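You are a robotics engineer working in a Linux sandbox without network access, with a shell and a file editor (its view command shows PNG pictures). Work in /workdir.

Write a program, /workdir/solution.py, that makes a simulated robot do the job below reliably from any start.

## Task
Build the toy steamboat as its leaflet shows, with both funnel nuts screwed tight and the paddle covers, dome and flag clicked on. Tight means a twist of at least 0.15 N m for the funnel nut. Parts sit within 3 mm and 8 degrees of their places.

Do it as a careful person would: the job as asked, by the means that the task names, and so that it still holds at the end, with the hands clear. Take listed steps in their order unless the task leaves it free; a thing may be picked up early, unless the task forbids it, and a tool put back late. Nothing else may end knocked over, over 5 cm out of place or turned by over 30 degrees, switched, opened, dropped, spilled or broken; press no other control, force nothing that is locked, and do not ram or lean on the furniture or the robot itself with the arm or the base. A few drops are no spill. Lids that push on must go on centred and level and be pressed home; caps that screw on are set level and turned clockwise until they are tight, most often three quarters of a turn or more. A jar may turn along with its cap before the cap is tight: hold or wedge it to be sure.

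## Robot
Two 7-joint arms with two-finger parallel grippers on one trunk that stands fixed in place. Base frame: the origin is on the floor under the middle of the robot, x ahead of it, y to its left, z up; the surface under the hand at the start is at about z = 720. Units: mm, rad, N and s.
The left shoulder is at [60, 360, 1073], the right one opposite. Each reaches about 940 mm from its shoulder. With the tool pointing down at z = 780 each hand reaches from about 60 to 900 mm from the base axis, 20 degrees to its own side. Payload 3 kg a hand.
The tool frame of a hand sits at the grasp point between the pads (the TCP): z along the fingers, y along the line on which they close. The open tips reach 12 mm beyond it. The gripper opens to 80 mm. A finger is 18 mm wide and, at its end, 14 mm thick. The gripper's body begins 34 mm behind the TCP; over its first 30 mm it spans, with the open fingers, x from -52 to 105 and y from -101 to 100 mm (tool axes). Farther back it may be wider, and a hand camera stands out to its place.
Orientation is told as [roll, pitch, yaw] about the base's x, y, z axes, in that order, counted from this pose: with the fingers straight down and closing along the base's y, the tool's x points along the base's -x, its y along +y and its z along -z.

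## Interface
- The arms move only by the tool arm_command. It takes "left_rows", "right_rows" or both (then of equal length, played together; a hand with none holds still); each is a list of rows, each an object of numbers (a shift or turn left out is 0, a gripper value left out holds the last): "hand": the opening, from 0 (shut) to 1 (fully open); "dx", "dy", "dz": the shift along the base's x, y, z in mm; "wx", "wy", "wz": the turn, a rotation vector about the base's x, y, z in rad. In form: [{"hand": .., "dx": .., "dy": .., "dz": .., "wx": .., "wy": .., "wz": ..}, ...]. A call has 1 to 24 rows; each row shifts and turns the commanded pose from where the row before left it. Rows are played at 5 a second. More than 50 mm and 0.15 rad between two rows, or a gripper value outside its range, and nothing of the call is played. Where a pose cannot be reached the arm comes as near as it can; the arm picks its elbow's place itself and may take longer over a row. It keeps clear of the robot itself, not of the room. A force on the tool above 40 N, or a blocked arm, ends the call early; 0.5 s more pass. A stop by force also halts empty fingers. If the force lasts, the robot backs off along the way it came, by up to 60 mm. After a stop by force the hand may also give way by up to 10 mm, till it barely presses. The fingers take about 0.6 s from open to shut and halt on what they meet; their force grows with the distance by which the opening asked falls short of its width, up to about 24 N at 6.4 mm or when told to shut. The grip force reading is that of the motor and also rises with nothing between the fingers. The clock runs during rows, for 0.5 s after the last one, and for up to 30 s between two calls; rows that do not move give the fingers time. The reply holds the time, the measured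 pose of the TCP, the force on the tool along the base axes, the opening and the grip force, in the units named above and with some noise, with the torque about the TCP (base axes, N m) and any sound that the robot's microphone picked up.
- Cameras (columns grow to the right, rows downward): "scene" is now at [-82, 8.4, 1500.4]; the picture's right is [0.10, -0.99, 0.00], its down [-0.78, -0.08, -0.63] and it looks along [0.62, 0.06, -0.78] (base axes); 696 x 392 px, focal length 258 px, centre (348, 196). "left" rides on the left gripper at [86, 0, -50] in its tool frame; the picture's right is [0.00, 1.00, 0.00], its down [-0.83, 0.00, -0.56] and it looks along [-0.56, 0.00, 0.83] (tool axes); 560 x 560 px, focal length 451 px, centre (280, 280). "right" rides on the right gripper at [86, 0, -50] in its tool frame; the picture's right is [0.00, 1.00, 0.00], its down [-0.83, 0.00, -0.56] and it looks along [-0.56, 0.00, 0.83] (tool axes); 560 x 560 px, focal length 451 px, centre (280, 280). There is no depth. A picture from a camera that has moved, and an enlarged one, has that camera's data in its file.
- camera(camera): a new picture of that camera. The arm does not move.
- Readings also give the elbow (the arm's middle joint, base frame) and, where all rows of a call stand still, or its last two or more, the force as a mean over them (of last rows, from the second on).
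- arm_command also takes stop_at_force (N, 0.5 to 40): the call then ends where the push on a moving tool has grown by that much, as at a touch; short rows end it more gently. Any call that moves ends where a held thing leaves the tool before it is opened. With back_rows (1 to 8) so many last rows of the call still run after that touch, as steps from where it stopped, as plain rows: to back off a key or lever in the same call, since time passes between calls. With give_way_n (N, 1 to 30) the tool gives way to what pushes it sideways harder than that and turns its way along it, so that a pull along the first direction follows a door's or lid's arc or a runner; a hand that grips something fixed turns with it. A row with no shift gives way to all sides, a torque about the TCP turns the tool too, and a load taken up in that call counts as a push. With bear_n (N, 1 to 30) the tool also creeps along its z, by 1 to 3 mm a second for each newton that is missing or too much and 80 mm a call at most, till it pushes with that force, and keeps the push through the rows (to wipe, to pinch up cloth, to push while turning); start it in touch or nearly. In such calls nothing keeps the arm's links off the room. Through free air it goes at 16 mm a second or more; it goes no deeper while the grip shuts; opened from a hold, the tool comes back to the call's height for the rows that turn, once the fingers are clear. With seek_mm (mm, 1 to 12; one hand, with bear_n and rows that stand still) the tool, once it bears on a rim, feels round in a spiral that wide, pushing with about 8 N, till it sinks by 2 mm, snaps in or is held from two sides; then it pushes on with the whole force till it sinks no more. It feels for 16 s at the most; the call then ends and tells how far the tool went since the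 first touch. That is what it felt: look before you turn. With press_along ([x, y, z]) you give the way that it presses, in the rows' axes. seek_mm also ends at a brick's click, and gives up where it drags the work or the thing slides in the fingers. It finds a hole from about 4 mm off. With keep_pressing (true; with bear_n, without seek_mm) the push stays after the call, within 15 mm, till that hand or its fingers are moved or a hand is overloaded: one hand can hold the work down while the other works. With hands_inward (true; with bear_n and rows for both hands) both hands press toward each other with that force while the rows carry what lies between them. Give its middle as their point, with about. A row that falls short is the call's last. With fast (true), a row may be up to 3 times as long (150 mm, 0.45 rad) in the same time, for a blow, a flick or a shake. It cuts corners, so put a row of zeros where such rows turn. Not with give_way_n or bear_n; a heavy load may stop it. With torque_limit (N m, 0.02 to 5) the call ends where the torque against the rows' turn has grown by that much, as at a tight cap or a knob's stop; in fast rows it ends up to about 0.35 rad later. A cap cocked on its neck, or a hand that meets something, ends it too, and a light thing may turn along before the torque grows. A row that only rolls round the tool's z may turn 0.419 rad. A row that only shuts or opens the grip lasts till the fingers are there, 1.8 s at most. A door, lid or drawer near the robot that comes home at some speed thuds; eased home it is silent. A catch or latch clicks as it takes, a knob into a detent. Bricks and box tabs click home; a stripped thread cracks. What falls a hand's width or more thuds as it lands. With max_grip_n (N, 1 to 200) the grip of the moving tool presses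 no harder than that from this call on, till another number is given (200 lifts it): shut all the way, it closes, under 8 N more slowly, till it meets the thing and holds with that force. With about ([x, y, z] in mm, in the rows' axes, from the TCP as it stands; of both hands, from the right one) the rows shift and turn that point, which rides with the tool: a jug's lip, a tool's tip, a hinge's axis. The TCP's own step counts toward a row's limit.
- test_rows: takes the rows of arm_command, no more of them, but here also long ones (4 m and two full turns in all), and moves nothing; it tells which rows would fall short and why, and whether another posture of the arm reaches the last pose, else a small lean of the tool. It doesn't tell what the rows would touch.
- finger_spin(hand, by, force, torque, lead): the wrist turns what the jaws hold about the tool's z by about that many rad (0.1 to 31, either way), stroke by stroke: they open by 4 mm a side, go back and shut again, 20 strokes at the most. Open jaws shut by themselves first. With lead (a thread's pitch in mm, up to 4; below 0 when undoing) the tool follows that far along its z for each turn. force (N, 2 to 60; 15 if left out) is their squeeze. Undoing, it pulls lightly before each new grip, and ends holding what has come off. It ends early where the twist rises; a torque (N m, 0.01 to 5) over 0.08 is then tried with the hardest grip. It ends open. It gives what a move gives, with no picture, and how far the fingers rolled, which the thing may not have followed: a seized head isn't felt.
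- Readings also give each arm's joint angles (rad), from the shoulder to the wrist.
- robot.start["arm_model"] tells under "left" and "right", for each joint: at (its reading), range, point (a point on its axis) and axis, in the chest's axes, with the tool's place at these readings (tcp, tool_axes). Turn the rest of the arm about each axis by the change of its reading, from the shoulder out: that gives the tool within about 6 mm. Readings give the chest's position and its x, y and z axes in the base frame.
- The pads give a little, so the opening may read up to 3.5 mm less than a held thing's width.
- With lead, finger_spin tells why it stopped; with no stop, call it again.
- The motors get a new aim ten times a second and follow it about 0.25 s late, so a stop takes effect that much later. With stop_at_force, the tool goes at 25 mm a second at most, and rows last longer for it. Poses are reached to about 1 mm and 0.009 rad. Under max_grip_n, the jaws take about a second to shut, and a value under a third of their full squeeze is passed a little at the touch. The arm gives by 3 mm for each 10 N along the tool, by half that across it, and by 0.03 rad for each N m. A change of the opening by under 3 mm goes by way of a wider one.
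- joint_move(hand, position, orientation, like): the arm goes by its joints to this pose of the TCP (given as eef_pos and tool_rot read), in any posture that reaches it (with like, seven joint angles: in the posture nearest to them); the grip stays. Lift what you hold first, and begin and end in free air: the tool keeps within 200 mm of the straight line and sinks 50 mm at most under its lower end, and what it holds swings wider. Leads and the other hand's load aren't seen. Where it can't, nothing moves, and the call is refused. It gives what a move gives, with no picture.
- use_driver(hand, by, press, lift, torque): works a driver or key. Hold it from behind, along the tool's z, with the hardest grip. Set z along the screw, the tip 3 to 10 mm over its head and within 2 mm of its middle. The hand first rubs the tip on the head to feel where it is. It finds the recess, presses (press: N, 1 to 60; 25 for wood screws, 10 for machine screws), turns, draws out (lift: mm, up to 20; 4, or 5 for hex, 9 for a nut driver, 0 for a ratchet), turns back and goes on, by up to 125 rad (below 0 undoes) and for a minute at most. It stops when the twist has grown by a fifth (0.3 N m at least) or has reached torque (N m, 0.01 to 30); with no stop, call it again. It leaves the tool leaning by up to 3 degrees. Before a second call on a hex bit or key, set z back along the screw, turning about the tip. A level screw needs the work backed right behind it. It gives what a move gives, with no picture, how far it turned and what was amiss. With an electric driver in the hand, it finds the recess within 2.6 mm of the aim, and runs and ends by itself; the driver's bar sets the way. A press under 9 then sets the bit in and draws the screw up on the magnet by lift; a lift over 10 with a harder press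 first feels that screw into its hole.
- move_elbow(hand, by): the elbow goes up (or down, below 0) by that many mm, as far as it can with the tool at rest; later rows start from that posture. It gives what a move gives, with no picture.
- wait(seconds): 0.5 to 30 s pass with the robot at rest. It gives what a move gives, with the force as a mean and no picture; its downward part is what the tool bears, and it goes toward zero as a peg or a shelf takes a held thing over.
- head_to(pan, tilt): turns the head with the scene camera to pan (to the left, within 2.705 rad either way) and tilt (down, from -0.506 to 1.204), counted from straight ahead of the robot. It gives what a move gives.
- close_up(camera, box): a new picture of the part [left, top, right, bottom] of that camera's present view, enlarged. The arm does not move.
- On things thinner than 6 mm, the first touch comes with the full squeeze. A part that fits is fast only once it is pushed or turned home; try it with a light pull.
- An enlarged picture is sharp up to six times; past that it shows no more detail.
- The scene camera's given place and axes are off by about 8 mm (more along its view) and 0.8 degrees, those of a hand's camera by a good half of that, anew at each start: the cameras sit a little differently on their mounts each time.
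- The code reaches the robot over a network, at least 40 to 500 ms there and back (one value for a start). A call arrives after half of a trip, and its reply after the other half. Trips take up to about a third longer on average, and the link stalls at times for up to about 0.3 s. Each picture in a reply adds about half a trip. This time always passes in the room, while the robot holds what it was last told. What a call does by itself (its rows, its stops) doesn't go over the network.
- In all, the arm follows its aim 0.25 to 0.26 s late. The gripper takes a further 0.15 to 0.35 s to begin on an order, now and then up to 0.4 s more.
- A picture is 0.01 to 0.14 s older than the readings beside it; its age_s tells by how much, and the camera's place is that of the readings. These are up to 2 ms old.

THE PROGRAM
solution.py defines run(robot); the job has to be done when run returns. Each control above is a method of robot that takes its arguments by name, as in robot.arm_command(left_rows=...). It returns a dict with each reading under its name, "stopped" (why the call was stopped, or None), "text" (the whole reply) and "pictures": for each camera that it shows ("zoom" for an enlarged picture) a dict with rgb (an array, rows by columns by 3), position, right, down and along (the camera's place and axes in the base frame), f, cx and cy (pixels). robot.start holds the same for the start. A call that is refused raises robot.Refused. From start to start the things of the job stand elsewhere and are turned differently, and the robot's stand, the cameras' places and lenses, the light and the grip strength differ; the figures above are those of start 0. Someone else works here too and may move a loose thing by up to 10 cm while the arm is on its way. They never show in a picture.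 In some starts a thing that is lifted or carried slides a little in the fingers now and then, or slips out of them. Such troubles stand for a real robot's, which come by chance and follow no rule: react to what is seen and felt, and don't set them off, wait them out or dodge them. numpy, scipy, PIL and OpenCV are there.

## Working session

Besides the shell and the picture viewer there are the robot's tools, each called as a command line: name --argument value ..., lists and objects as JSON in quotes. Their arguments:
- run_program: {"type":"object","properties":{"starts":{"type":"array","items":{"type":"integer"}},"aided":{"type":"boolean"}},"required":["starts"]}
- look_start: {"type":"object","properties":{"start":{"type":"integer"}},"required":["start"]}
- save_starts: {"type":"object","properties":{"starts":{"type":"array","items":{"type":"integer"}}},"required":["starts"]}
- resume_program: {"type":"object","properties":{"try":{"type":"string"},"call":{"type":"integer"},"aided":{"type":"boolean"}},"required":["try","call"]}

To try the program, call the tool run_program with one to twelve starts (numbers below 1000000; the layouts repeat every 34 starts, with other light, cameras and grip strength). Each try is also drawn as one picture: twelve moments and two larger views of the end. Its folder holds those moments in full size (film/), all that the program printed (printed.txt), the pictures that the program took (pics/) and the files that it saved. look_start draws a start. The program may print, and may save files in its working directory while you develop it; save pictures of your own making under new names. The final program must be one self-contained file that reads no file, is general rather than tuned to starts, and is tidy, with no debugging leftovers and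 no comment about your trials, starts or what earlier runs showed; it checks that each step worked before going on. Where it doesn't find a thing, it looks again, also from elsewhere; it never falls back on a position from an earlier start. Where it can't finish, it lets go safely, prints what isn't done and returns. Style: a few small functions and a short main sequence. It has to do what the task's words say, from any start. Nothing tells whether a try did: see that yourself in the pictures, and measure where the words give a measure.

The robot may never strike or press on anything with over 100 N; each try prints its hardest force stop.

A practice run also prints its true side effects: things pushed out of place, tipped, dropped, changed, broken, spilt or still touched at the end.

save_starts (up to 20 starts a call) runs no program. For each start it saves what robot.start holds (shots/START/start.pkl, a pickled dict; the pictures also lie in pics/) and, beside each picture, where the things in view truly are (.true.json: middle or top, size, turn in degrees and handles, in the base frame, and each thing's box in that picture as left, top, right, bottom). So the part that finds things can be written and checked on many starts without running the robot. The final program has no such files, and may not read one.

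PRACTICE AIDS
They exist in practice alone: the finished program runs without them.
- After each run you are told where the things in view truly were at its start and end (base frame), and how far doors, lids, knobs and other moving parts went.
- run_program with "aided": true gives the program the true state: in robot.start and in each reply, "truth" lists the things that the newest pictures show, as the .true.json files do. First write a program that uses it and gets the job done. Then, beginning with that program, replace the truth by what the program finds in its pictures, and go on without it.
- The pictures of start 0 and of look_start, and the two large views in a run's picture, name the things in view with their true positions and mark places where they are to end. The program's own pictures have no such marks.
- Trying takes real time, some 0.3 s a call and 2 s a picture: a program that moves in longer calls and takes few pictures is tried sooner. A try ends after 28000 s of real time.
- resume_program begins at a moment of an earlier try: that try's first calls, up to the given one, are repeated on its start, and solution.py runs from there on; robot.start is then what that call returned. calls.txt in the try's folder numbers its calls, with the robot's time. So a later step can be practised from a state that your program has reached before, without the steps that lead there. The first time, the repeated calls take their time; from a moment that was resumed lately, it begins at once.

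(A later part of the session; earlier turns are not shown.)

```bash
cd /workdir; wc -l src/*.py solution.py; cat build.sh; ls; ls dev
```

```text
   196 src/a_geom.py
   174 src/b_kit.py
   376 src/c_see.py
   154 src/d_arm.py
   151 src/e_plan.py
   432 src/f_job.py
  1594 solution.py
  3077 total
#!/bin/bash
# build.sh final | build.sh dev [to] | build.sh resume RUN_DIR SEAT [to]
cd /workdir; cat src/*.py > solution.py
[ "$1" = final ] && exit
if [ "$1" = resume ]; then
  printf '\n_STATE="%s"\n_FROM,_TO=%s,%s\n' "$(base64 -w0 runs/$2/state$(printf %02d $3).pkl)" $3 ${4:-99} >> solution.py; grep "^== seat $3 " runs/$2/log.txt
else printf '\n_STATE=None\n_FROM,_TO=0,%s\n' ${2:-99} >> solution.py; fi
cat dev/hook.py >> solution.py
build.sh
dev
m.png
m2.png
mont.py
pics
runs
shots
solution.py
src
start0
tab.py
ba.py
c1.py
c2.py
c3.py
c4.py
cases.py
eng.py
fix.py
fix2.py
h1.py
hook.py
hull0.pkl
k1.py
lib.py
lm.py
meas.py
mock.py
ov.sh
p1.py
p2.py
parts0.pkl
pl.py
probe1.py
s1.py
s2.py
s3.py
s4.py
s5.py
t1.py
t2.py
t3.py
t4.py
t5.py
t6.py
w1.py
xbase.py
```

```bash
cd /workdir; cat src/a_geom.py src/b_kit.py
```

```text
"""Builds the toy steamboat.

Every part has a small mesh model that is fitted to the edges and colours of the pictures. All places are told in
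the hull's frame (x to the bow, z up, origin on the deck in the ballast ring), to which each camera is calibrated.
The hand's frame has its origin at the TCP, z toward the wrist, y along the jaws and the camera on its -x side.
"""
from copy import copy
from dataclasses import dataclass
from functools import cache, cached_property
from itertools import chain, cycle, product

import cv2
import numpy as np
from numpy.linalg import inv, norm
from scipy.spatial import cKDTree
from scipy.spatial.transform import Rotation

# ---------------------------------------------------------------- poses and meshes

UP = np.array([0.0, 0.0, 1.0])


def pose(p=(0, 0, 0), R=np.eye(3)):
    T = np.eye(4)
    T[:3, :3], T[:3, 3] = R, p
    return T


def shift(x=0, y=0, z=0):
    return pose((x, y, z))


def turn(axis, degrees):
    return pose(R=Rotation.from_euler(axis, degrees, degrees=True).as_matrix())


def nudge(step):
    """The pose of a shift and a rotation vector."""
    return pose(step[:3], Rotation.from_rotvec(step[3:]).as_matrix())


def step_of(T):
    return np.r_[T[:3, 3], Rotation.from_matrix(T[:3, :3]).as_rotvec()]


def apart(A, B):
    """The distance of two poses, a degree counting as a mm."""
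    return norm(step_of(inv(A) @ B) * [1, 1, 1, 57, 57, 57])


def apply(T, points):
    return np.asarray(points, float) @ T[:3, :3].T + T[:3, 3]


def unit(v):
    return v / (norm(v, axis=-1, keepdims=True) + 1e-12)


def angle(a, b):
    return np.degrees(np.arccos(np.clip(a @ b, -1, 1)))


def lean_of(T):
    """The rotation vector that takes the vertical to the pose's z."""
    return unit(np.array([-T[1, 2], T[0, 2], 0])) * np.arccos(np.clip(T[2, 2], -1, 1))


def about(point, T):
    """The move T, made about a point instead of the origin."""
    return pose(point) @ T @ pose(-point)


def loft(rings, paints):
    """Triangles, and their paints, between successive closed rings of points."""
    paints = [paints] * len(rings) if isinstance(paints, str) else paints
    faces, colours = [], []
    for a, b, paint in zip(rings, rings[1:], paints):
        a2, b2 = np.roll(a, -1, 0), np.roll(b, -1, 0)
        faces += [np.stack([a, a2, b2], 1), np.stack([a, b2, b], 1)]
        colours += [paint] * 2 * len(a)
    return np.concatenate(faces), np.array(colours)


def lathe(profile, paints, x=0, y=0, sides=24):
    a = np.arange(sides) * 2 * np.pi / sides
    k = 2 / (1 + np.cos(np.pi / sides))
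    return loft([np.c_[x + k * r * np.cos(a), y + k * r * np.sin(a), np.full(sides, z)] for r, z in profile], paints)


def post(x, y, r, z0, z1, paint, chamfer=1.0):
    return lathe([(r, z0), (r, z1 - chamfer), (r - chamfer, z1), (0, z1)], paint, x, y, 16)


def ring(x, y, outer, inner, z0, z1, paint):
    return lathe([(inner, z0), (outer, z0), (outer, z1), (inner, z1), (inner, z0)], paint, x, y)


def prism(outline, z0, z1, paints):
    outline = np.array(outline, float)
    middle = outline * 0 + outline.mean(0)
    levels = (middle, z0), (outline, z0), (outline, z1), (middle, z1)
    return loft([np.c_[corners, np.full(len(corners), z)] for corners, z in levels], paints)


def box(x0, x1, y0, y1, z0, z1, paints):
    return prism([(x0, y0), (x1, y0), (x1, y1), (x0, y1)], z0, z1, paints)


def rounded(x, y, r):
    """The outline of a rectangle with round corners."""
    corners = enumerate([(x - r, y - r), (r - x, y - r), (r - x, r - y), (x - r, r - y)])
    return [(u + r * np.cos(a), v + r * np.sin(a)) for k, (u, v) in corners for a in (k + np.arange(4) / 3) * np.pi / 2]


def ball(centre, radii, paint, sides=18):
    a = np.linspace(0, np.pi, sides // 2 + 1)
    faces, paints = lathe(list(zip(np.sin(a), -np.cos(a))), paint, sides=sides)
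    return faces * radii + centre, paints


def moved(piece, T):
    return apply(T, piece[0]), piece[1]


class Shape:
    """A painted triangle mesh."""

    def __init__(self, *pieces):
        faces, paints, edges = [], [], []
        for triangles, colours in pieces:
            solid = norm(np.cross(triangles[:, 1] - triangles[:, 0], triangles[:, 2] - triangles[:, 0]), axis=1) > 1e-6
            owner = {}
            for i, corners in enumerate(np.round(triangles[solid], 4) + 0.0, len(faces)):
                for k in range(3):
                    a, b = tuple(corners[k]), tuple(corners[k - 2])
                    if (b, a) in owner:
                        edges.append((a, b, i, owner[b, a]))
                    owner[a, b] = i
            faces += list(triangles[solid])
            paints += list(colours[solid])
        self.faces, self.paints = np.array(faces), np.array(paints)
        spans = np.cross(self.faces[:, 1] - self.faces[:, 0], self.faces[:, 2] - self.faces[:, 0])
        self.normals, self.areas = unit(spans), norm(spans, axis=1) / 2
        self.ends, self.sides = np.array([e[:2] for e in edges]), np.array([e[2:] for e in edges])
        i, j = self.sides.T
        self.sharp = ((self.normals[i] * self.normals[j]).sum(1) < 0.75) | (self.paints[i] != self.paints[j])
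        self.corners = np.unique(self.faces.reshape(-1, 3).round(3), axis=0)
        self.middle = (self.corners.min(0) + self.corners.max(0)) / 2
        self.radius = norm(self.corners - self.middle, axis=1).max()

    def spots(self, count):
        """Points spread evenly over the surface, and the faces that they lie on."""
        n = np.arange(count) + 0.5
        face = np.searchsorted(np.cumsum(self.areas), n / count * self.areas.sum())
        u, v = np.sqrt(n * 0.7548777 % 1)[:, None], (n * 0.5698403 % 1)[:, None]
        a, b, c = self.faces[face].transpose(1, 0, 2)
        return a + u * (b - a) + u * v * (c - b), face

    @cached_property
    def probes(self):
        return self.spots(160)

    @cached_property
    def cloud(self):
        """Points on the faces and along the sharp edges, some 4 mm apart."""
        edges = [np.linspace(a, b, int(norm(b - a) / 4) + 2)[1:] for a, b in self.ends[self.sharp]]
        return np.concatenate([self.spots(int(self.areas.sum() / 25))[0], *edges])

    def facing(self, eye):
        return ((eye - self.faces[:, 0]) * self.normals).sum(1) > 0

    def hides(self, eye, points):
        """Which of the points the shape hides from the eye."""
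        front = self.facing(eye)
        faces, rays = (self.faces[front] - eye).astype(np.float32), (points - eye).astype(np.float32)
        walls = np.cross(np.roll(faces, -1, 1), faces)
        i, j = np.nonzero((rays @ walls[:, 0].T >= 0) & (rays @ walls[:, 1].T >= 0) & (rays @ walls[:, 2].T >= 0))
        normals = self.normals[front][j]
        share = (faces[j, 0] * normals).sum(1) / (rays[i] * normals).sum(1)
        hidden = np.zeros(len(points), bool)
        hidden[i[(1 - share) * norm(rays[i], axis=1) > 0.8]] = True
        return hidden

    def outline(self, eye, count):
        """Points on the edges that the eye sees, and the directions of these edges."""
        a, b = self.facing(eye)[self.sides].T
        ends = self.ends[(a != b) | (self.sharp & a)]
        way = ends[:, 1] - ends[:, 0]
        length = norm(np.cross(way, unit(ends[:, 0] - eye)), axis=1) + 1e-9
        along = (np.arange(count) + 0.5) / count * length.sum()
        k = np.searchsorted(np.cumsum(length), along)
        points = ends[k, 1] - way[k] * ((np.cumsum(length)[k] - along) / length[k])[:, None]
        seen = ~self.hides(eye, points)
        return points[seen], unit(way[k][seen])


# ---------------------------------------------------------------- the kit

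ON_EDGE = turn("x", 90)
TABLE, BOARD = -44.0, -35.0
BOARD_SPAN = (-254, 325.5, -249, 92)
WHEEL_STANDS = [(-210, -128), (-210, -208)]
# Level surfaces that a part can rest on above the table: x0, x1, y0, y1, z.
FLOORS = [(*BOARD_SPAN, BOARD), (-104, 150, -50, 50, 0), (150, 185, -22, 22, 0), (-42, 42, -82, 82, 0),
          (-12, 82, -236, -199, -27.5)]
FLOORS += [(x - 28, x + 28, y - 9, y + 9, -29) for x, y in WHEEL_STANDS]


def hull_shape():
    half = [(-106.7, 22), (-98.6, 40), (-79.7, 50), (95.5, 50), (135, 43), (170.5, 26.8), (195, 4.9)]
    pieces = [prism([(x, -y) for x, y in half] + half[::-1], -1.5, 0, "deck"),
              ring(0, 0, 18, 14.4, 0, 5.5, "red"), ring(132, 0, 15, 11.4, 0, 5.5, "red"),
              ring(173, 0, 10, 6.6, 0, 13.6, "red"),
              post(-82, 0, 6.4, 0, 36, "white"), post(83, 0, 7.2, 0, 20, "white")]
    for side in (1, -1):
        walls = [(42, 50.1, 81.8, -28), (42, 50.1, 81.8, 0), (28.2, 56.7, 75.9, 0), (28.2, 56.7, 75.9, -28)]
        rings = [np.array([(-x, a, z), (x, a, z), (x, b, z), (-x, b, z)]) * [side, side, 1] for x, a, b, z in walls]
        pieces += [loft(rings, "red"), post(29 * side, 0, 3.9, 0, 82, "white")]
        pieces += [post(x, 66 * side, 2.5, 0, 8, "red", 0.7) for x in (-36, 36)]
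    return pieces


def board_shape():
    x0, x1, y0, y1 = BOARD_SPAN
    middle, x, y = np.array([x0 + x1, y0 + y1]) / 2, (x1 - x0) / 2, (y1 - y0) / 2
    return [prism(rounded(x, y, 12) + middle, TABLE, BOARD, "wood"),
            prism(rounded(x - 5.5, y - 5.5, 7) + middle, BOARD - 0.5, BOARD + 0.02, "grey")]


def holders_shape():
    pieces = [ring(286, 52, 10, 6.6, BOARD, -23, "wood"), post(294, -11, 3.8, BOARD, -28, "wood")]
    pieces += [box(x - 3, x + 3, -235.5, -199.5, BOARD, -28, "wood") for x in (-8.4, 78.5)]
    for (x, y), side in product(WHEEL_STANDS, (1, -1)):
        pieces.append(box(x - 28, x + 28, *sorted((y + 9.4 * side, y + 15.5 * side)), BOARD, 0.5, "wood"))
    return pieces


def cover_shape():
    def arch(radius, height, half_width):
        start = np.arcsin(1 - height / radius)
        a = np.linspace(start, np.pi - start, 13)
        outline = np.c_[radius * np.cos(a), radius * (np.sin(a) - 1) + height]
        faces, paints = moved(prism(outline, -half_width, half_width, "white"), ON_EDGE)
        return faces, np.where(faces[:, :, 2].max(1) < 0.1, "steel", paints)  # The hollow looks grey.

    ears = [ring(x, 0, 6.7, 2.9, 0, 5.5, "white") for x in (-36, 36)]
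    patches, hollow = moved(arch(16.5, 11.1, 15.55), shift(z=2.5)), box(-27, 27, -13.1, 13.1, -0.02, 1, "steel")
    return Shape(arch(30.2, 23.6, 15.5), arch(30.22, 23.62, 13.1), patches, hollow, *ears)


def slab_shape(x, y, corner, height, paint):
    """A slab with a hole for each stud."""
    holes = [lathe([(0, -0.02), (4.7, -0.02), (4.7, height + 0.02), (0, height + 0.02)], "black", u, 0, 16)
             for u in (-29, 29)]
    return Shape(prism(rounded(x, y, corner), 0, height, paint), *holes)


def buoy_shape(paint):
    a = np.linspace(0, 2 * np.pi, 13) + np.pi / 12
    r, z = (np.sign(u) * abs(u) ** 0.48 for u in (np.sin(a), -np.cos(a)))
    return Shape(lathe(list(zip(12.43 + 5.17 * r, 5.5 + 5.5 * z)), paint))


def pinches(width, *heights, azimuths=(0,)):
    """Places for the middle of the pads' ends, the better ones first: y is the line of the jaws, z the way up."""
    return [(shift(z=z) @ turn("z", a), width) for z in heights for a in azimuths]


@dataclass(eq=False)
class Kind:
    """A sort of thing. It looks the same at `spins` turns about its z (0: at all), and upside down if it flips.

    Homes are the poses in which the board has holders for it.
    """
    name: str
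    paint: str
    shape: Shape
    pinches: tuple = ()
    spins: int = 0
    flips: bool = False
    homes: tuple = ()


HULL = Kind("hull", "deck", Shape(*hull_shape()), spins=1)
PLATE, HOLDERS = Shape(*board_shape()), Shape(*holders_shape())
FIXTURES = Shape(*hull_shape(), *board_shape(), *holders_shape())
LEAFLET = Kind("leaflet", "paper", Shape(
    moved(prism([(0, 0), (150, 0), (150, 260)], -212, 212, "paper"), turn("xz", (90, 90)))), spins=1)
CABIN = Kind("cabin", "white", slab_shape(50, 26, 2, 27.5, "white"), pinches(52, 22, 14, 25) +
             [(shift(x, 0, 23), 52) for x in (-15, 15, -30, 30)], spins=2)
ROOF = Kind("roof", "blue", slab_shape(53.75, 27.85, 5.7, 7.8, "blue"), pinches(55.7, 5.2), spins=2, flips=True,
            homes=[shift(35.5, -217, -27.5)])
HOUSE = Kind("wheelhouse", "white", Shape(lathe(
    [(0, 20), (7.8, 20), (7.8, 0), (19, 0), (19, 26), (19, 35.5), (19, 42), (6, 42), (6, 47), (5, 48), (0, 48)],
    ["white"] * 4 + ["teal"] + ["white"] * 5)), pinches(38, 30, 35, 22))
COVER = Kind("paddle cover", "white", cover_shape(),
             pinches(31, 9, 14, 18) + [(shift(0, y, 6) @ turn("z", 90), 59) for y in (-13, 13)], spins=2)
WHEEL = Kind("paddle wheel", "green", Shape(
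    *[lathe([(0, -z), (r, -z), (r, z), (0, z)], "green", sides=32) for r, z in ((23, 8), (23.02, 6.3))],
    lathe([(0, -14), (2.5, -14), (2.5, 14), (0, 14)], "steel", sides=10)),
    [(shift(y=14) @ inv(ON_EDGE), 16), (np.eye(4), 46)], flips=True,
    homes=[shift(x, y, -5.4) @ ON_EDGE for x, y in WHEEL_STANDS])
DOME = Kind("dome", "blue", Shape(lathe(
    [(0, 7), (6.3, 7), (6.3, 0), (21.8, 0), (21.8, 9)] +
    [(20.8 * np.cos(a), 9 + 9 * np.sin(a)) for a in np.radians([0, 20, 38, 55, 72, 90])], "blue", sides=32)),
    pinches(43.6, 5.5))
FUNNEL = Kind("funnel", "yellow", Shape(lathe(
    [(4.55, 0), (11.9, 0), (11.9, 12.5), (11.9, 20), (11.9, 33.3), (6, 33.3), (4.55, 31.8), (4.55, 0)],
    ["yellow", "yellow", "red"] + ["yellow"] * 4)), pinches(23.8, 20, 25, 14), flips=True)
DUCK = Kind("duck", "yellow", Shape(
    lathe([(0, 0), (10.8, 0), (10.8, 10), (0, 10)], "yellow"), ball((-1, 0, 18), (15, 12.6, 11), "yellow"),
    ball((5, 0, 33), (8.8, 8.8, 8.8), "yellow"), ball((14.3, 0, 32), (5.2, 4.7, 1.9), "orange", 10)),
    pinches(25.2, 14, 18) + pinches(26.5, 17, azimuths=(30, -30)) + pinches(29.3, 17, azimuths=(60, -60, 90)), spins=1)
NUT = Kind("funnel nut", "black", Shape(ring(0, 0, 14.8, 4.3, 0, 14, "black")), pinches(29.6, 6.5), flips=True)
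BUOYS = [Kind(paint + " lifebuoy", paint, buoy_shape(paint), pinches(35.2, 5.5), flips=True)
         for paint in ("orange", "white", "purple")]
FLAG = Kind("flag", "red", Shape(
    lathe([(0, 12), (4.1, 12), (4.1, 0), (7.9, 0), (7.9, 20), (4.7, 23), (0, 23)], "red", sides=16),
    moved(prism([(-31.7, 12.3), (-6, 3.2), (-6, 21)], -0.75, 0.75, "red"), ON_EDGE)),
    pinches(15.8, 8, 14, azimuths=(0, 20, -20)) + [(turn("z", a) @ shift(3.5, 0, 11), 15.8) for a in (66, -66)] +
    [(shift(-11.9, 0, 12) @ turn("z", 90), 39.6)], spins=1)
MAST = Kind("mast", "brown", Shape(lathe(
    [(0, 0), (5.85, 0), (5.85, 66), (3.8, 66), (3.8, 77), (2.8, 78), (0, 78)], "brown", sides=16)),
    pinches(11.7, 48, 56, 60), homes=[shift(286, 52, BOARD)])
BALLAST = Kind("ballast", "steel", Shape(lathe([(0, 0), (13.5, 0), (13.5, 21.1), (12.6, 22), (0, 22)], "steel")),
               pinches(27, 20.5, 12), flips=True)
# The plainest things come first, so that they are not taken for later ones.
SEARCH_ORDER = [CABIN, ROOF, HOUSE, COVER, WHEEL, DOME, FUNNEL, DUCK, NUT, MAST, *BUOYS, FLAG, BALLAST]


@dataclass(eq=False)
class Seat:
    """Where a part belongs. It meets its mate `lead` mm higher, and may be let go up to `slide` mm higher."""
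    kind: Kind
    T: np.ndarray
    lead: float
    slide: float = 0
    fastening: str = ""


# In the leaflet's order.
SEATS = [Seat(BALLAST, shift(), 5.5, slide=12),
         *[Seat(WHEEL, shift(0, y, -5.8) @ ON_EDGE, 30, slide=4) for y in (66, -66)],
         *[Seat(COVER, shift(0, y), 19, fastening="click") for y in (66, -66)],
         Seat(CABIN, shift(), 82, slide=20),
         Seat(ROOF, shift(z=27.5), 54.5, slide=10),
         *[Seat(FUNNEL, shift(x, 0, 35.3), 46.7, slide=10) for x in (-29, 29)],
         *[Seat(NUT, shift(x, 0, 68.6), 13.4, fastening="screw") for x in (-29, 29)],
         Seat(HOUSE, shift(83), 20, slide=8),
         Seat(DUCK, shift(132), 5.5),
         Seat(MAST, shift(173), 13.6),
         Seat(DOME, shift(83, 0, 42), 6, fastening="click"),
         Seat(FLAG, shift(173, 0, 66), 12, fastening="click"),
         *[Seat(buoy, shift(-82, 0, 11 * k), 36 - 11 * k, slide=28 - 11 * k) for k, buoy in enumerate(BUOYS)]]

# Hue and its spread in degrees, then the ranges of saturation and of brightness.
PAINTS = dict(yellow=(42, 7, 0.62, 1, 0.25, 2), orange=(22, 6, 0.62, 1, 0.3, 2), brown=(23, 6, 0.52, 0.8, 0.12, 0.52),
              red=(2, 13, 0.48, 1, 0.12, 2), green=(135, 30, 0.3, 1, 0.05, 2), blue=(220, 10, 0.3, 1, 0.15, 2),
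              teal=(200, 12, 0.2, 1, 0.15, 2), purple=(282, 22, 0.28, 1, 0.1, 2), black=(0, 180, 0, 0.45, 0, 0.39),
              white=(0, 180, 0, 0.17, 0.72, 2), paper=(0, 180, 0, 0.2, 0.6, 2), steel=(0, 180, 0, 0.2, 0.25, 2),
              deck=(38, 9, 0.22, 0.42, 0.72, 2))


def floor_under(points):
    z = np.full(len(points), TABLE)
    for x0, x1, y0, y1, level in FLOORS:
        z[(points[:, 0] > x0) & (points[:, 0] < x1) & (points[:, 1] > y0) & (points[:, 1] < y1)] = level
    return z
```

```bash
cd /workdir; cat src/c_see.py
```

```text
# ---------------------------------------------------------------- seeing

SURE, LIKELY = 0.52, 0.25  # scores of a sighting
LEVEL = (1, 1, 1, 0.05, 0.05, 1)  # the freedoms of a thing that keeps its lean


class Camera:
    """One camera, with the corrections that make its pictures agree with the hull."""

    def __init__(self, robot, name, frame):
        self.robot, self.name = robot, name
        self.frame, self.mount, self.lens, self.tint = frame, np.eye(4), 1.0, np.ones(3)
        self.offset = np.zeros(3)  # from the place that a picture tells to the one that the arm's reading gives

    def look(self):
        return View(self, self.robot.camera(camera=self.name)["pictures"][self.name])

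    def close_up(self, view, points):
        """An enlarged picture of the part of the view that holds these points."""
        pixels = np.clip(view.pixel(points), 0, view.size)
        corners = [float(u) for u in (*pixels.min(0), *pixels.max(0))]
        return View(self, self.robot.close_up(camera=self.name, box=corners)["pictures"]["zoom"])

    def calibrate(self, views, shape, reaches):
        """Fits the hull's place, the camera's mount and its lens; returns the share of edges that agree."""
        sigma = np.r_[[50] * 3, [0.2] * 3, [6] * 3, [0.012] * 3, 0.004]
        for reach in reaches:
            rows = []
            for view in views:
                points, pixels, across = view.outline(shape, np.eye(4), 700)
                own, push, seen = view.jacobian(np.eye(4), points, across)
                J = np.c_[own, -push, -np.cross(seen, push), ((pixels - view.centre) * across).sum(1)]
                rows.append(view.evidence(J, points, pixels, across, reach))
            step, support = align(rows, reach, np.r_[np.zeros(6), step_of(self.mount), self.lens - 1], sigma)
            self.frame, self.mount = self.frame @ nudge(step[:6]), self.mount @ nudge(step[6:12])
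            self.lens *= 1 + step[12]
        return support

    def balance(self, views):
        """Sets the white balance and the gain by the grey board."""
        grid = np.array(list(product(range(-230, 310, 15), range(-230, 80, 15), [BOARD])))
        grid = grid[floor_under(grid) == BOARD]
        colour = np.median(np.concatenate([sample(v.rgb, v.pixel(grid[v.sees(grid)])) for v in views]), 0)
        self.tint = 135 / colour


def strongest(finds):
    """Tuples that begin with a score, the best first."""
    return sorted(finds, key=lambda find: -find[0])


def sample(image, pixels):
    """The image's values at these pixels, and zero outside of it."""
    values = cv2.remap(image, pixels.reshape(-1, pixels.shape[-2], 2).astype(np.float32), None, cv2.INTER_LINEAR)
    return values.reshape(pixels.shape[:-1] + image.shape[2:])


class View:
    """A picture; blockers are the shapes, with their poses, that may hide things in it."""

    def __init__(self, camera, picture):
        axes = np.array([picture["right"], picture["down"], picture["along"]]).T
        self.camera, self.told = camera, pose(picture["position"], Rotation.from_matrix(axes).as_matrix())
        self.told_f, self.centre = picture["f"], np.array([picture["cx"], picture["cy"]]) - 0.5
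        self.rgb, self.size = picture["rgb"], np.array(picture["rgb"].shape[1::-1])
        self.blockers, self.maps = [], {}

    @property
    def T(self):
        return inv(self.camera.frame) @ pose(self.camera.offset) @ self.told @ self.camera.mount

    @property
    def f(self):
        return self.told_f * self.camera.lens

    def eye(self, T=np.eye(4)):
        return (inv(T) @ self.T)[:3, 3]

    def pixel(self, points):
        q = apply(inv(self.T), points)
        return q[..., :2] / np.maximum(q[..., 2:], 1) * self.f + self.centre

    def ground(self, pixels, z):
        """Where the rays of these pixels meet the level z."""
        rays = np.insert((np.asarray(pixels) - self.centre) / self.f, 2, 1, axis=-1) @ self.T[:3, :3].T
        return self.eye() + rays * (z - self.eye()[2]) / np.minimum(rays[..., 2:], -1e-3)

    def scale(self, points):
        """Pixels to the mm."""
        return self.f / np.maximum(apply(inv(self.T), points)[..., 2], 10)

    def margin(self, point):
        pixel = self.pixel(point)
        return np.minimum(pixel, self.size - pixel).min()

    def sees(self, points):
        pixels = self.pixel(points)
        seen = ((pixels > 2) & (pixels < self.size - 3)).all(1)
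        for shape, T in self.blockers:
            rays, middle = unit(points - self.eye()), apply(T, shape.middle) - self.eye()
            near = seen & (norm(np.cross(rays, middle), axis=1) < shape.radius)
            if near.any():
                seen[near] = ~shape.hides(self.eye(T), apply(inv(T), points[near]))
        return seen

    def outline(self, shape, T, count):
        """The shape's edge points that this view shows, their pixels and the directions across them."""
        points, ways = shape.outline(self.eye(T), count)
        seen = self.sees(apply(T, points))
        points, ways = points[seen], ways[seen]
        pixels = self.pixel(apply(T, points))
        return points, pixels, unit(self.pixel(apply(T, points + 0.1 * ways)) - pixels)[:, ::-1] * [1, -1]

    def jacobian(self, T, points, across):
        """Pixel shifts across the edges for small moves of a thing in its own frame, and along the camera's axes."""
        M = inv(self.T) @ T
        seen = apply(M, points)
        push = np.c_[across, -(across * seen[:, :2]).sum(1) / seen[:, 2]] * self.f / seen[:, 2:]
        own = push @ M[:3, :3]
        return np.c_[own, np.cross(points, own)], push, seen

    @cached_property
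    def slopes(self):
        image = cv2.GaussianBlur(np.sqrt(self.rgb.astype(np.float32) * 255), (0, 0), 1.2)
        return [cv2.Sobel(image, -1, 1 - k, k, scale=0.15) for k in (0, 1)]

    @cached_property
    def colours(self):
        image = cv2.GaussianBlur(self.rgb, (0, 0), 0.8) * (self.camera.tint / 255).astype(np.float32)
        return cv2.split(cv2.cvtColor(image, cv2.COLOR_RGB2HSV))

    def likeness(self, paint):
        """How like the paint each pixel is, from 0 to 1."""
        if paint not in self.maps:
            (h, s, v), (hue, spread, s0, s1, v0, v1) = self.colours, PAINTS[paint]
            misses = [(abs((h - hue + 180) % 360 - 180) - spread) / 4, (s0 - s) / 0.08, (s - s1) / 0.08,
                      (v0 - v) / 0.08, (v - v1) / 0.08]
            self.maps[paint] = np.clip(1 - np.max(misses, 0), 0, 1)
        return self.maps[paint]

    def unexplained(self):
        """A mask of the pixels that show no blocker, but for the floors among them."""
        mask = np.ones(self.size[::-1], np.uint8)
        for shape, T in self.blockers:
            faces = apply(T, shape.faces)
            pixels = np.round(self.pixel(faces)).astype(np.int32)
            for i in np.argsort(faces[:, :, 2].min(1)):
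                cv2.fillConvexPoly(mask, pixels[i], int(shape.paints[i] in ("grey", "deck")))
        return cv2.erode(mask, np.ones((7, 7)))

    def contrast(self, pixels, across):
        """How strong the picture's edges are across these directions, and how clean (0 to 1)."""
        gx, gy = (sample(slope, pixels) for slope in self.slopes)
        nx, ny = across[..., :1].astype(np.float32), across[..., 1:].astype(np.float32)
        power = norm(gx * nx + gy * ny, axis=-1)
        clean = np.maximum(power - 1.5 * norm(gx * ny - gy * nx, axis=-1), 0) ** 2
        return power, clean / (clean + 4)

    def evidence(self, J, points, pixels, across, reach):
        """For each edge point, in mm: its row of J, the offsets of the best picture edges, their strengths, a pixel."""
        size = 1 / self.scale(points)[:, None]
        if not len(points):
            return J, np.zeros((0, 4)), np.zeros((0, 4)), size
        steps = np.arange(-(span := int(max(2.5 * reach / np.median(size), 2)) + 2), span + 1)
        power, clean = self.contrast(pixels[:, None] + steps[:, None] * across[:, None], across[:, None])
        a, b, c = power[:, :-2], power[:, 1:-1], power[:, 2:]
        strength = clean[:, 1:-1] * ((b > a) & (b >= c))
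        offset = steps[1:-1] + np.clip((c - a) / (2 * (2 * b - a - c) + 1e-6), -1, 1)
        best = np.argsort(-strength, 1)[:, :4]
        return J * size, np.take_along_axis(offset, best, 1) * size, np.take_along_axis(strength, best, 1), size


def align(rows, reach, drift, sigma):
    """The step that lays edge points on the picture edges near them, and the share of them that then agree.

    The parameters are held to where they began (drift is how far they have come) by their standard deviations.
    """
    J, offset, strength, size = (np.concatenate(column) for column in zip(*rows))
    step = np.zeros(len(drift))
    if len(J) < 10:
        return step, 0.0
    hold = (np.median(size) / sigma) ** 2 * len(J) / 50
    for width in np.geomspace(reach, reach / 2.5, 6):
        gap = offset - (J @ step)[:, None]
        near = strength * np.exp(-0.5 * (gap / np.maximum(width, 0.7 * size)) ** 2)
        total = near.sum(1) + 1e-9
        weight, gap = total / (total + 0.25), (near * gap).sum(1) / total
        step += np.linalg.solve((J.T * weight) @ J + np.diag(hold), J.T @ (weight * gap) - hold * (drift + step))
    return step, weight.mean()


def fit(views, shape, T, reaches, sigma, pivot=None):
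    """Moves a shape from pose T on to the pictures' edges; returns the share of edges that agree, and its pose.

    Sigma tells how freely it shifts along and turns about the axes of a pivot. By default these are the hull's
    axes at the shape's middle.
    """
    start, pivot = T, pose(shape.middle, T[:3, :3].T) if pivot is None else pivot
    for reach in reaches:
        rows = []
        for view in views:
            points, pixels, across = view.outline(shape, T, 200)
            J = view.jacobian(T @ pivot, apply(inv(pivot), points), across)[0]
            rows.append(view.evidence(J, apply(T, points), pixels, across, reach))
        step, support = align(rows, reach, step_of(inv(start @ pivot) @ T @ pivot), np.array(sigma))
        T = T @ pivot @ nudge(step) @ inv(pivot)
    return support, T


def pin_down(views, shape, T):
    """Fits a shape to near views from two sides. What is nearly level is taken for level, if that fits as well."""
    support, T = fit(views, shape, T, (4, 2.5, 1.5, 0.8, 0.5), (4, 4, 4, 0.15, 0.15, 0.15))
    lean = lean_of(T)
    spare = (norm(lean) + np.pi / 4) % (np.pi / 2) - np.pi / 4
    if abs(spare) < 0.2:
        level = about(apply(T, shape.middle), nudge(np.r_[0, 0, 0, -spare * unit(lean)])) @ T
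        flat, level = fit(views, shape, level, (1.5, 0.8, 0.5), (3, 3, 3, 1e-4, 1e-4, 0.15))
        if flat > support - (0.03 if abs(spare) > 0.08 else 0.07):
            return flat, level
    return support, T


def score(view, kind, T, shifts=np.zeros((1, 2))):
    """How well the picture shows the thing at pose T, for each of some shifts in pixels."""
    shape, eye = kind.shape, view.eye(T)
    points, faces = shape.probes
    normals, paints = shape.normals[faces], shape.paints[faces]
    # White and steel walls take the colour of their surroundings.
    telling = ~np.isin(paints, ("white", "steel")) | (normals @ T[2, :3] > 0.6)
    seen = telling & ((unit(eye - points) * normals).sum(1) > 0.2)
    seen[seen] = ~shape.hides(eye, points[seen])
    whole = seen.sum()
    seen[seen] = view.sees(apply(T, points[seen]))
    _, rim, across = view.outline(shape, T, 70)
    if len(rim) < 10 or seen.sum() < max(3, 0.3 * whole):
        return np.zeros(len(shifts))
    inside = view.pixel(apply(T, points)) + shifts[:, None]
    colour = sum(sample(view.likeness(paint), inside[:, seen & (paints == paint)]).sum(1)
                 for paint in set(paints[seen])) / seen.sum()
    corners, ways = view.pixel(apply(T, shape.corners)), np.c_[np.cos(np.arange(19) / 3), np.sin(np.arange(19) / 3)]
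    halo = corners[(corners @ ways.T).argmax(0)] + ways * 3 * view.scale(T[:3, 3])
    edges = view.contrast(rim + shifts[:, None], across)[1].mean(1)
    spill = 1 - edges if kind.paint == "steel" else sample(view.likeness(kind.paint), halo + shifts[:, None]).mean(1)
    return colour * (1 - spill) * (0.3 + edges) / 1.3 * (seen.sum() / whole) ** 0.25


def seeds(view, kind):
    """Unexplained patches of the kind's paint and size, as (strength, view, pixel)."""
    patch = view.likeness(kind.paint) * (kind.paint != "steel")
    if "steel" in kind.shape.paints and kind.paint != "green":
        odd = cv2.absdiff(view.rgb, cv2.medianBlur(view.rgb, 75)) * view.camera.tint
        patch = np.maximum(patch, view.likeness("steel") * np.clip(odd.max(2) / 20 - 0.6, 0, 1))
    patch = patch * view.unexplained()
    size = 0.17 * np.sqrt(kind.shape.areas.sum()) * view.scale(view.ground(view.size / 2, BOARD))
    k = min(1, 3 / size)
    small = cv2.resize(patch, None, fx=k, fy=k, interpolation=cv2.INTER_AREA)
    blob = cv2.GaussianBlur(small, (0, 0), size * k) - cv2.GaussianBlur(small, (0, 0), 2 * size * k)
    rows, columns = np.nonzero((blob == cv2.dilate(blob, np.ones((7, 7)))) & (blob > 0.02))
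    pixels = (np.c_[columns, rows] + 0.5) / k - 0.5
    on_table = (abs(view.ground(pixels, BOARD)[:, :2] - [30, 20]) < [540, 315]).all(1)
    margin = np.minimum(np.minimum(pixels, view.size - pixels).min(1) / (4 * size), 1)
    return [(s, view, p) for s, p in zip((blob[rows, columns] * margin)[on_table], pixels[on_table])]


def attitudes(kind):
    """The ways that a loose part may lie: first the level ones, then leaning, on its side and upside down."""
    spins = range(0, 360 // kind.spins, 30) if kind.spins else [0]
    rolls = range(0, 360 // kind.spins, 45) if kind.spins else [0]
    others = [turn("zxz", (roll, 25, way)) for roll in rolls for way in range(0, 360, 90)]
    sides = [turn("zx", (roll, 90)) for roll in rolls]
    sides = [side for side in sides if np.ptp(apply(side, kind.shape.corners)[:, 2]) < 54]
    others += [turn("z", way) @ side for side in sides for way in range(0, 360 >> kind.flips, 30)]
    others += [turn("xz", (180, spin)) for spin in spins if not kind.flips]
    return [turn("z", spin) for spin in spins], others


def rest(view, shape, attitude, pixel):
    """The pose of a shape that stands on the floor with its middle at the pixel."""
    R = attitude[:3, :3]
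    corners = (shape.corners - shape.middle) @ R.T
    foot = corners[corners[:, 2] < corners[:, 2].min() + 3].mean(0)
    for level in sorted({TABLE, *(floor[4] for floor in FLOORS)}, reverse=True):
        middle = view.ground(pixel, level - corners[:, 2].min())
        if floor_under((middle + foot)[None])[0] >= level:
            return pose(middle - R @ shape.middle, R)


def recognise(view, kind, poses, loose=(1, 1, 1, 1, 1, 1)):
    """Slides the poses over the picture and fits the best of them; returns the best score and pose."""
    shape, found, bare = kind.shape, [], copy(view)
    bare.blockers = []
    for T in poses:
        middle = apply(T, shape.middle)
        shifts = np.array(list(product(np.linspace(-0.6, 0.6, 11), repeat=2))) * shape.radius * view.scale(middle)
        scores = score(bare, kind, T, shifts)
        place = view.ground(view.pixel(middle) + shifts[scores.argmax()], middle[2])
        found.append((scores.max(), pose(place - middle) @ T))
    found = strongest(found)
    reaches, fitted = np.geomspace(shape.radius / 7, 0.6, 5), [(0, poses[0])]
    for first, T in found[:4]:
        if first > max(0.1, 0.7 * found[0][0]):
            support, T = fit([view], shape, T, reaches, np.repeat([min(shape.radius / 4, 30), 0.25], 3) * loose)
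            fitted.append((score(view, kind, T)[0] * np.sqrt(support), T))
    return strongest(fitted)[0]


def identify(view, kind, pixel):
    """The score and the pose of the part that best explains the picture round a pixel."""
    shape = kind.shape
    level, others = ([rest(view, shape, A, pixel) for A in group] for group in attitudes(kind))
    best, T = recognise(view, kind, level, LEVEL)
    if best < SURE + 0.15:
        other, U = recognise(view, kind, others)
        if other * (0.75 if U[2, 2] < -0.5 else 0.93) > best:
            best, T = other, U
    # The floor tells the distance better than the size does.
    return best, rest(view, shape, T, view.pixel(apply(T, shape.middle)))


def search(views, kind, count):
    """The likeliest places of so many parts of this kind in the views, as (score, pose)."""
    shape, tried, found = kind.shape, [], []
    for home in kind.homes:
        view = max(views, key=lambda v: v.margin(apply(home, shape.middle)))
        _, T = fit([view], shape, home, (3, 2, 1.2), (1, 1, 0.5, 0.03, 0.03, 0.03))
        found.append((score(view, kind, T)[0] * 1.3, T))
    patches = strongest(seed for view in views for seed in seeds(view, kind))
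    for strength, view, pixel in patches:
        place = view.ground(pixel, BOARD + 10)
        sure = [apply(T, shape.middle) for s, T in found if s > SURE]
        if len(sure) >= count or len(tried) == 8 or strength < patches[0][0] / 8:
            break
        if all(norm(place - p) > 12 for p in tried) and all(norm(place - p) > shape.radius for p in sure):
            tried.append(place)
            found.append(identify(view, kind, pixel))
    kept = []
    for s, T in strongest(found):
        if s > LIKELY and all(norm(apply(T - U, shape.middle)) > 0.7 * shape.radius for _, U in kept):
            kept.append((s, T))
    return kept[:count]


def locate(views, kind, T):
    """The pose of a part that the last view and another show, at about T or elsewhere; None if they don't."""
    def guesses():
        yield [T, recognise(views[-1], kind, [T], LEVEL)[1]]
        yield [U for view in views for _, U in search([view], kind, 1)]

    found = []
    for poses in guesses():
        for _, U in (pin_down(views, kind.shape, guess) for guess in poses):
            *others, last = (fit([view], kind.shape, U, [0.5], [0.1] * 3 + [0.001] * 3)[0] for view in views)
            support, looks = (max(others) + last) / 2, max(score(view, kind, U)[0] for view in views)
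            found.append(((support + min(looks, 0.6) / 2) * (min(max(others), last) > 0.15), support, U))
        best, support, U = strongest(found)[0]
        if best > 0.72:
            break
    return U if best > 0.5 or best and support > 0.33 else None  # A glaring picture shows edges, but no colours.


def grasp_seen(view, kind, hand, grasp):
    """The hand's pose in the frame of the part that it holds, which may have slid since it was `grasp`."""
    def fitted(slip, freedom=(2, 0.3, 2, 0.01, 0.03)):
        sigma = *freedom, 0.05 if kind.spins == 1 else 0.01
        return fit([view], kind.shape, hand @ slip @ inv(grasp), (2, 1.2, 0.8, 0.5, 0.3), sigma, grasp)

    support, T = fitted(np.eye(4))
    slips = [shift(z=-mm) @ turn("y", a) for mm, a in product((0, 4, 8, 12, 16), (0, 10, -10))][1:]
    best, U = strongest(map(fitted, slips))[0]
    T = U if best > support + 0.05 else T
    if apart(hand, T @ grasp) < 4:  # Unless it slid, the pick tells its distance better than its size does.
        _, T = fitted(np.eye(4), (0.25, 0.3, 0.7, 0.005, 0.007))
    unseen = 0 if kind.spins else step_of(grasp @ inv(hand) @ T)[5]  # A round part may as well not have turned.
    return turn("z", np.degrees(unseen)) @ inv(T) @ hand
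```

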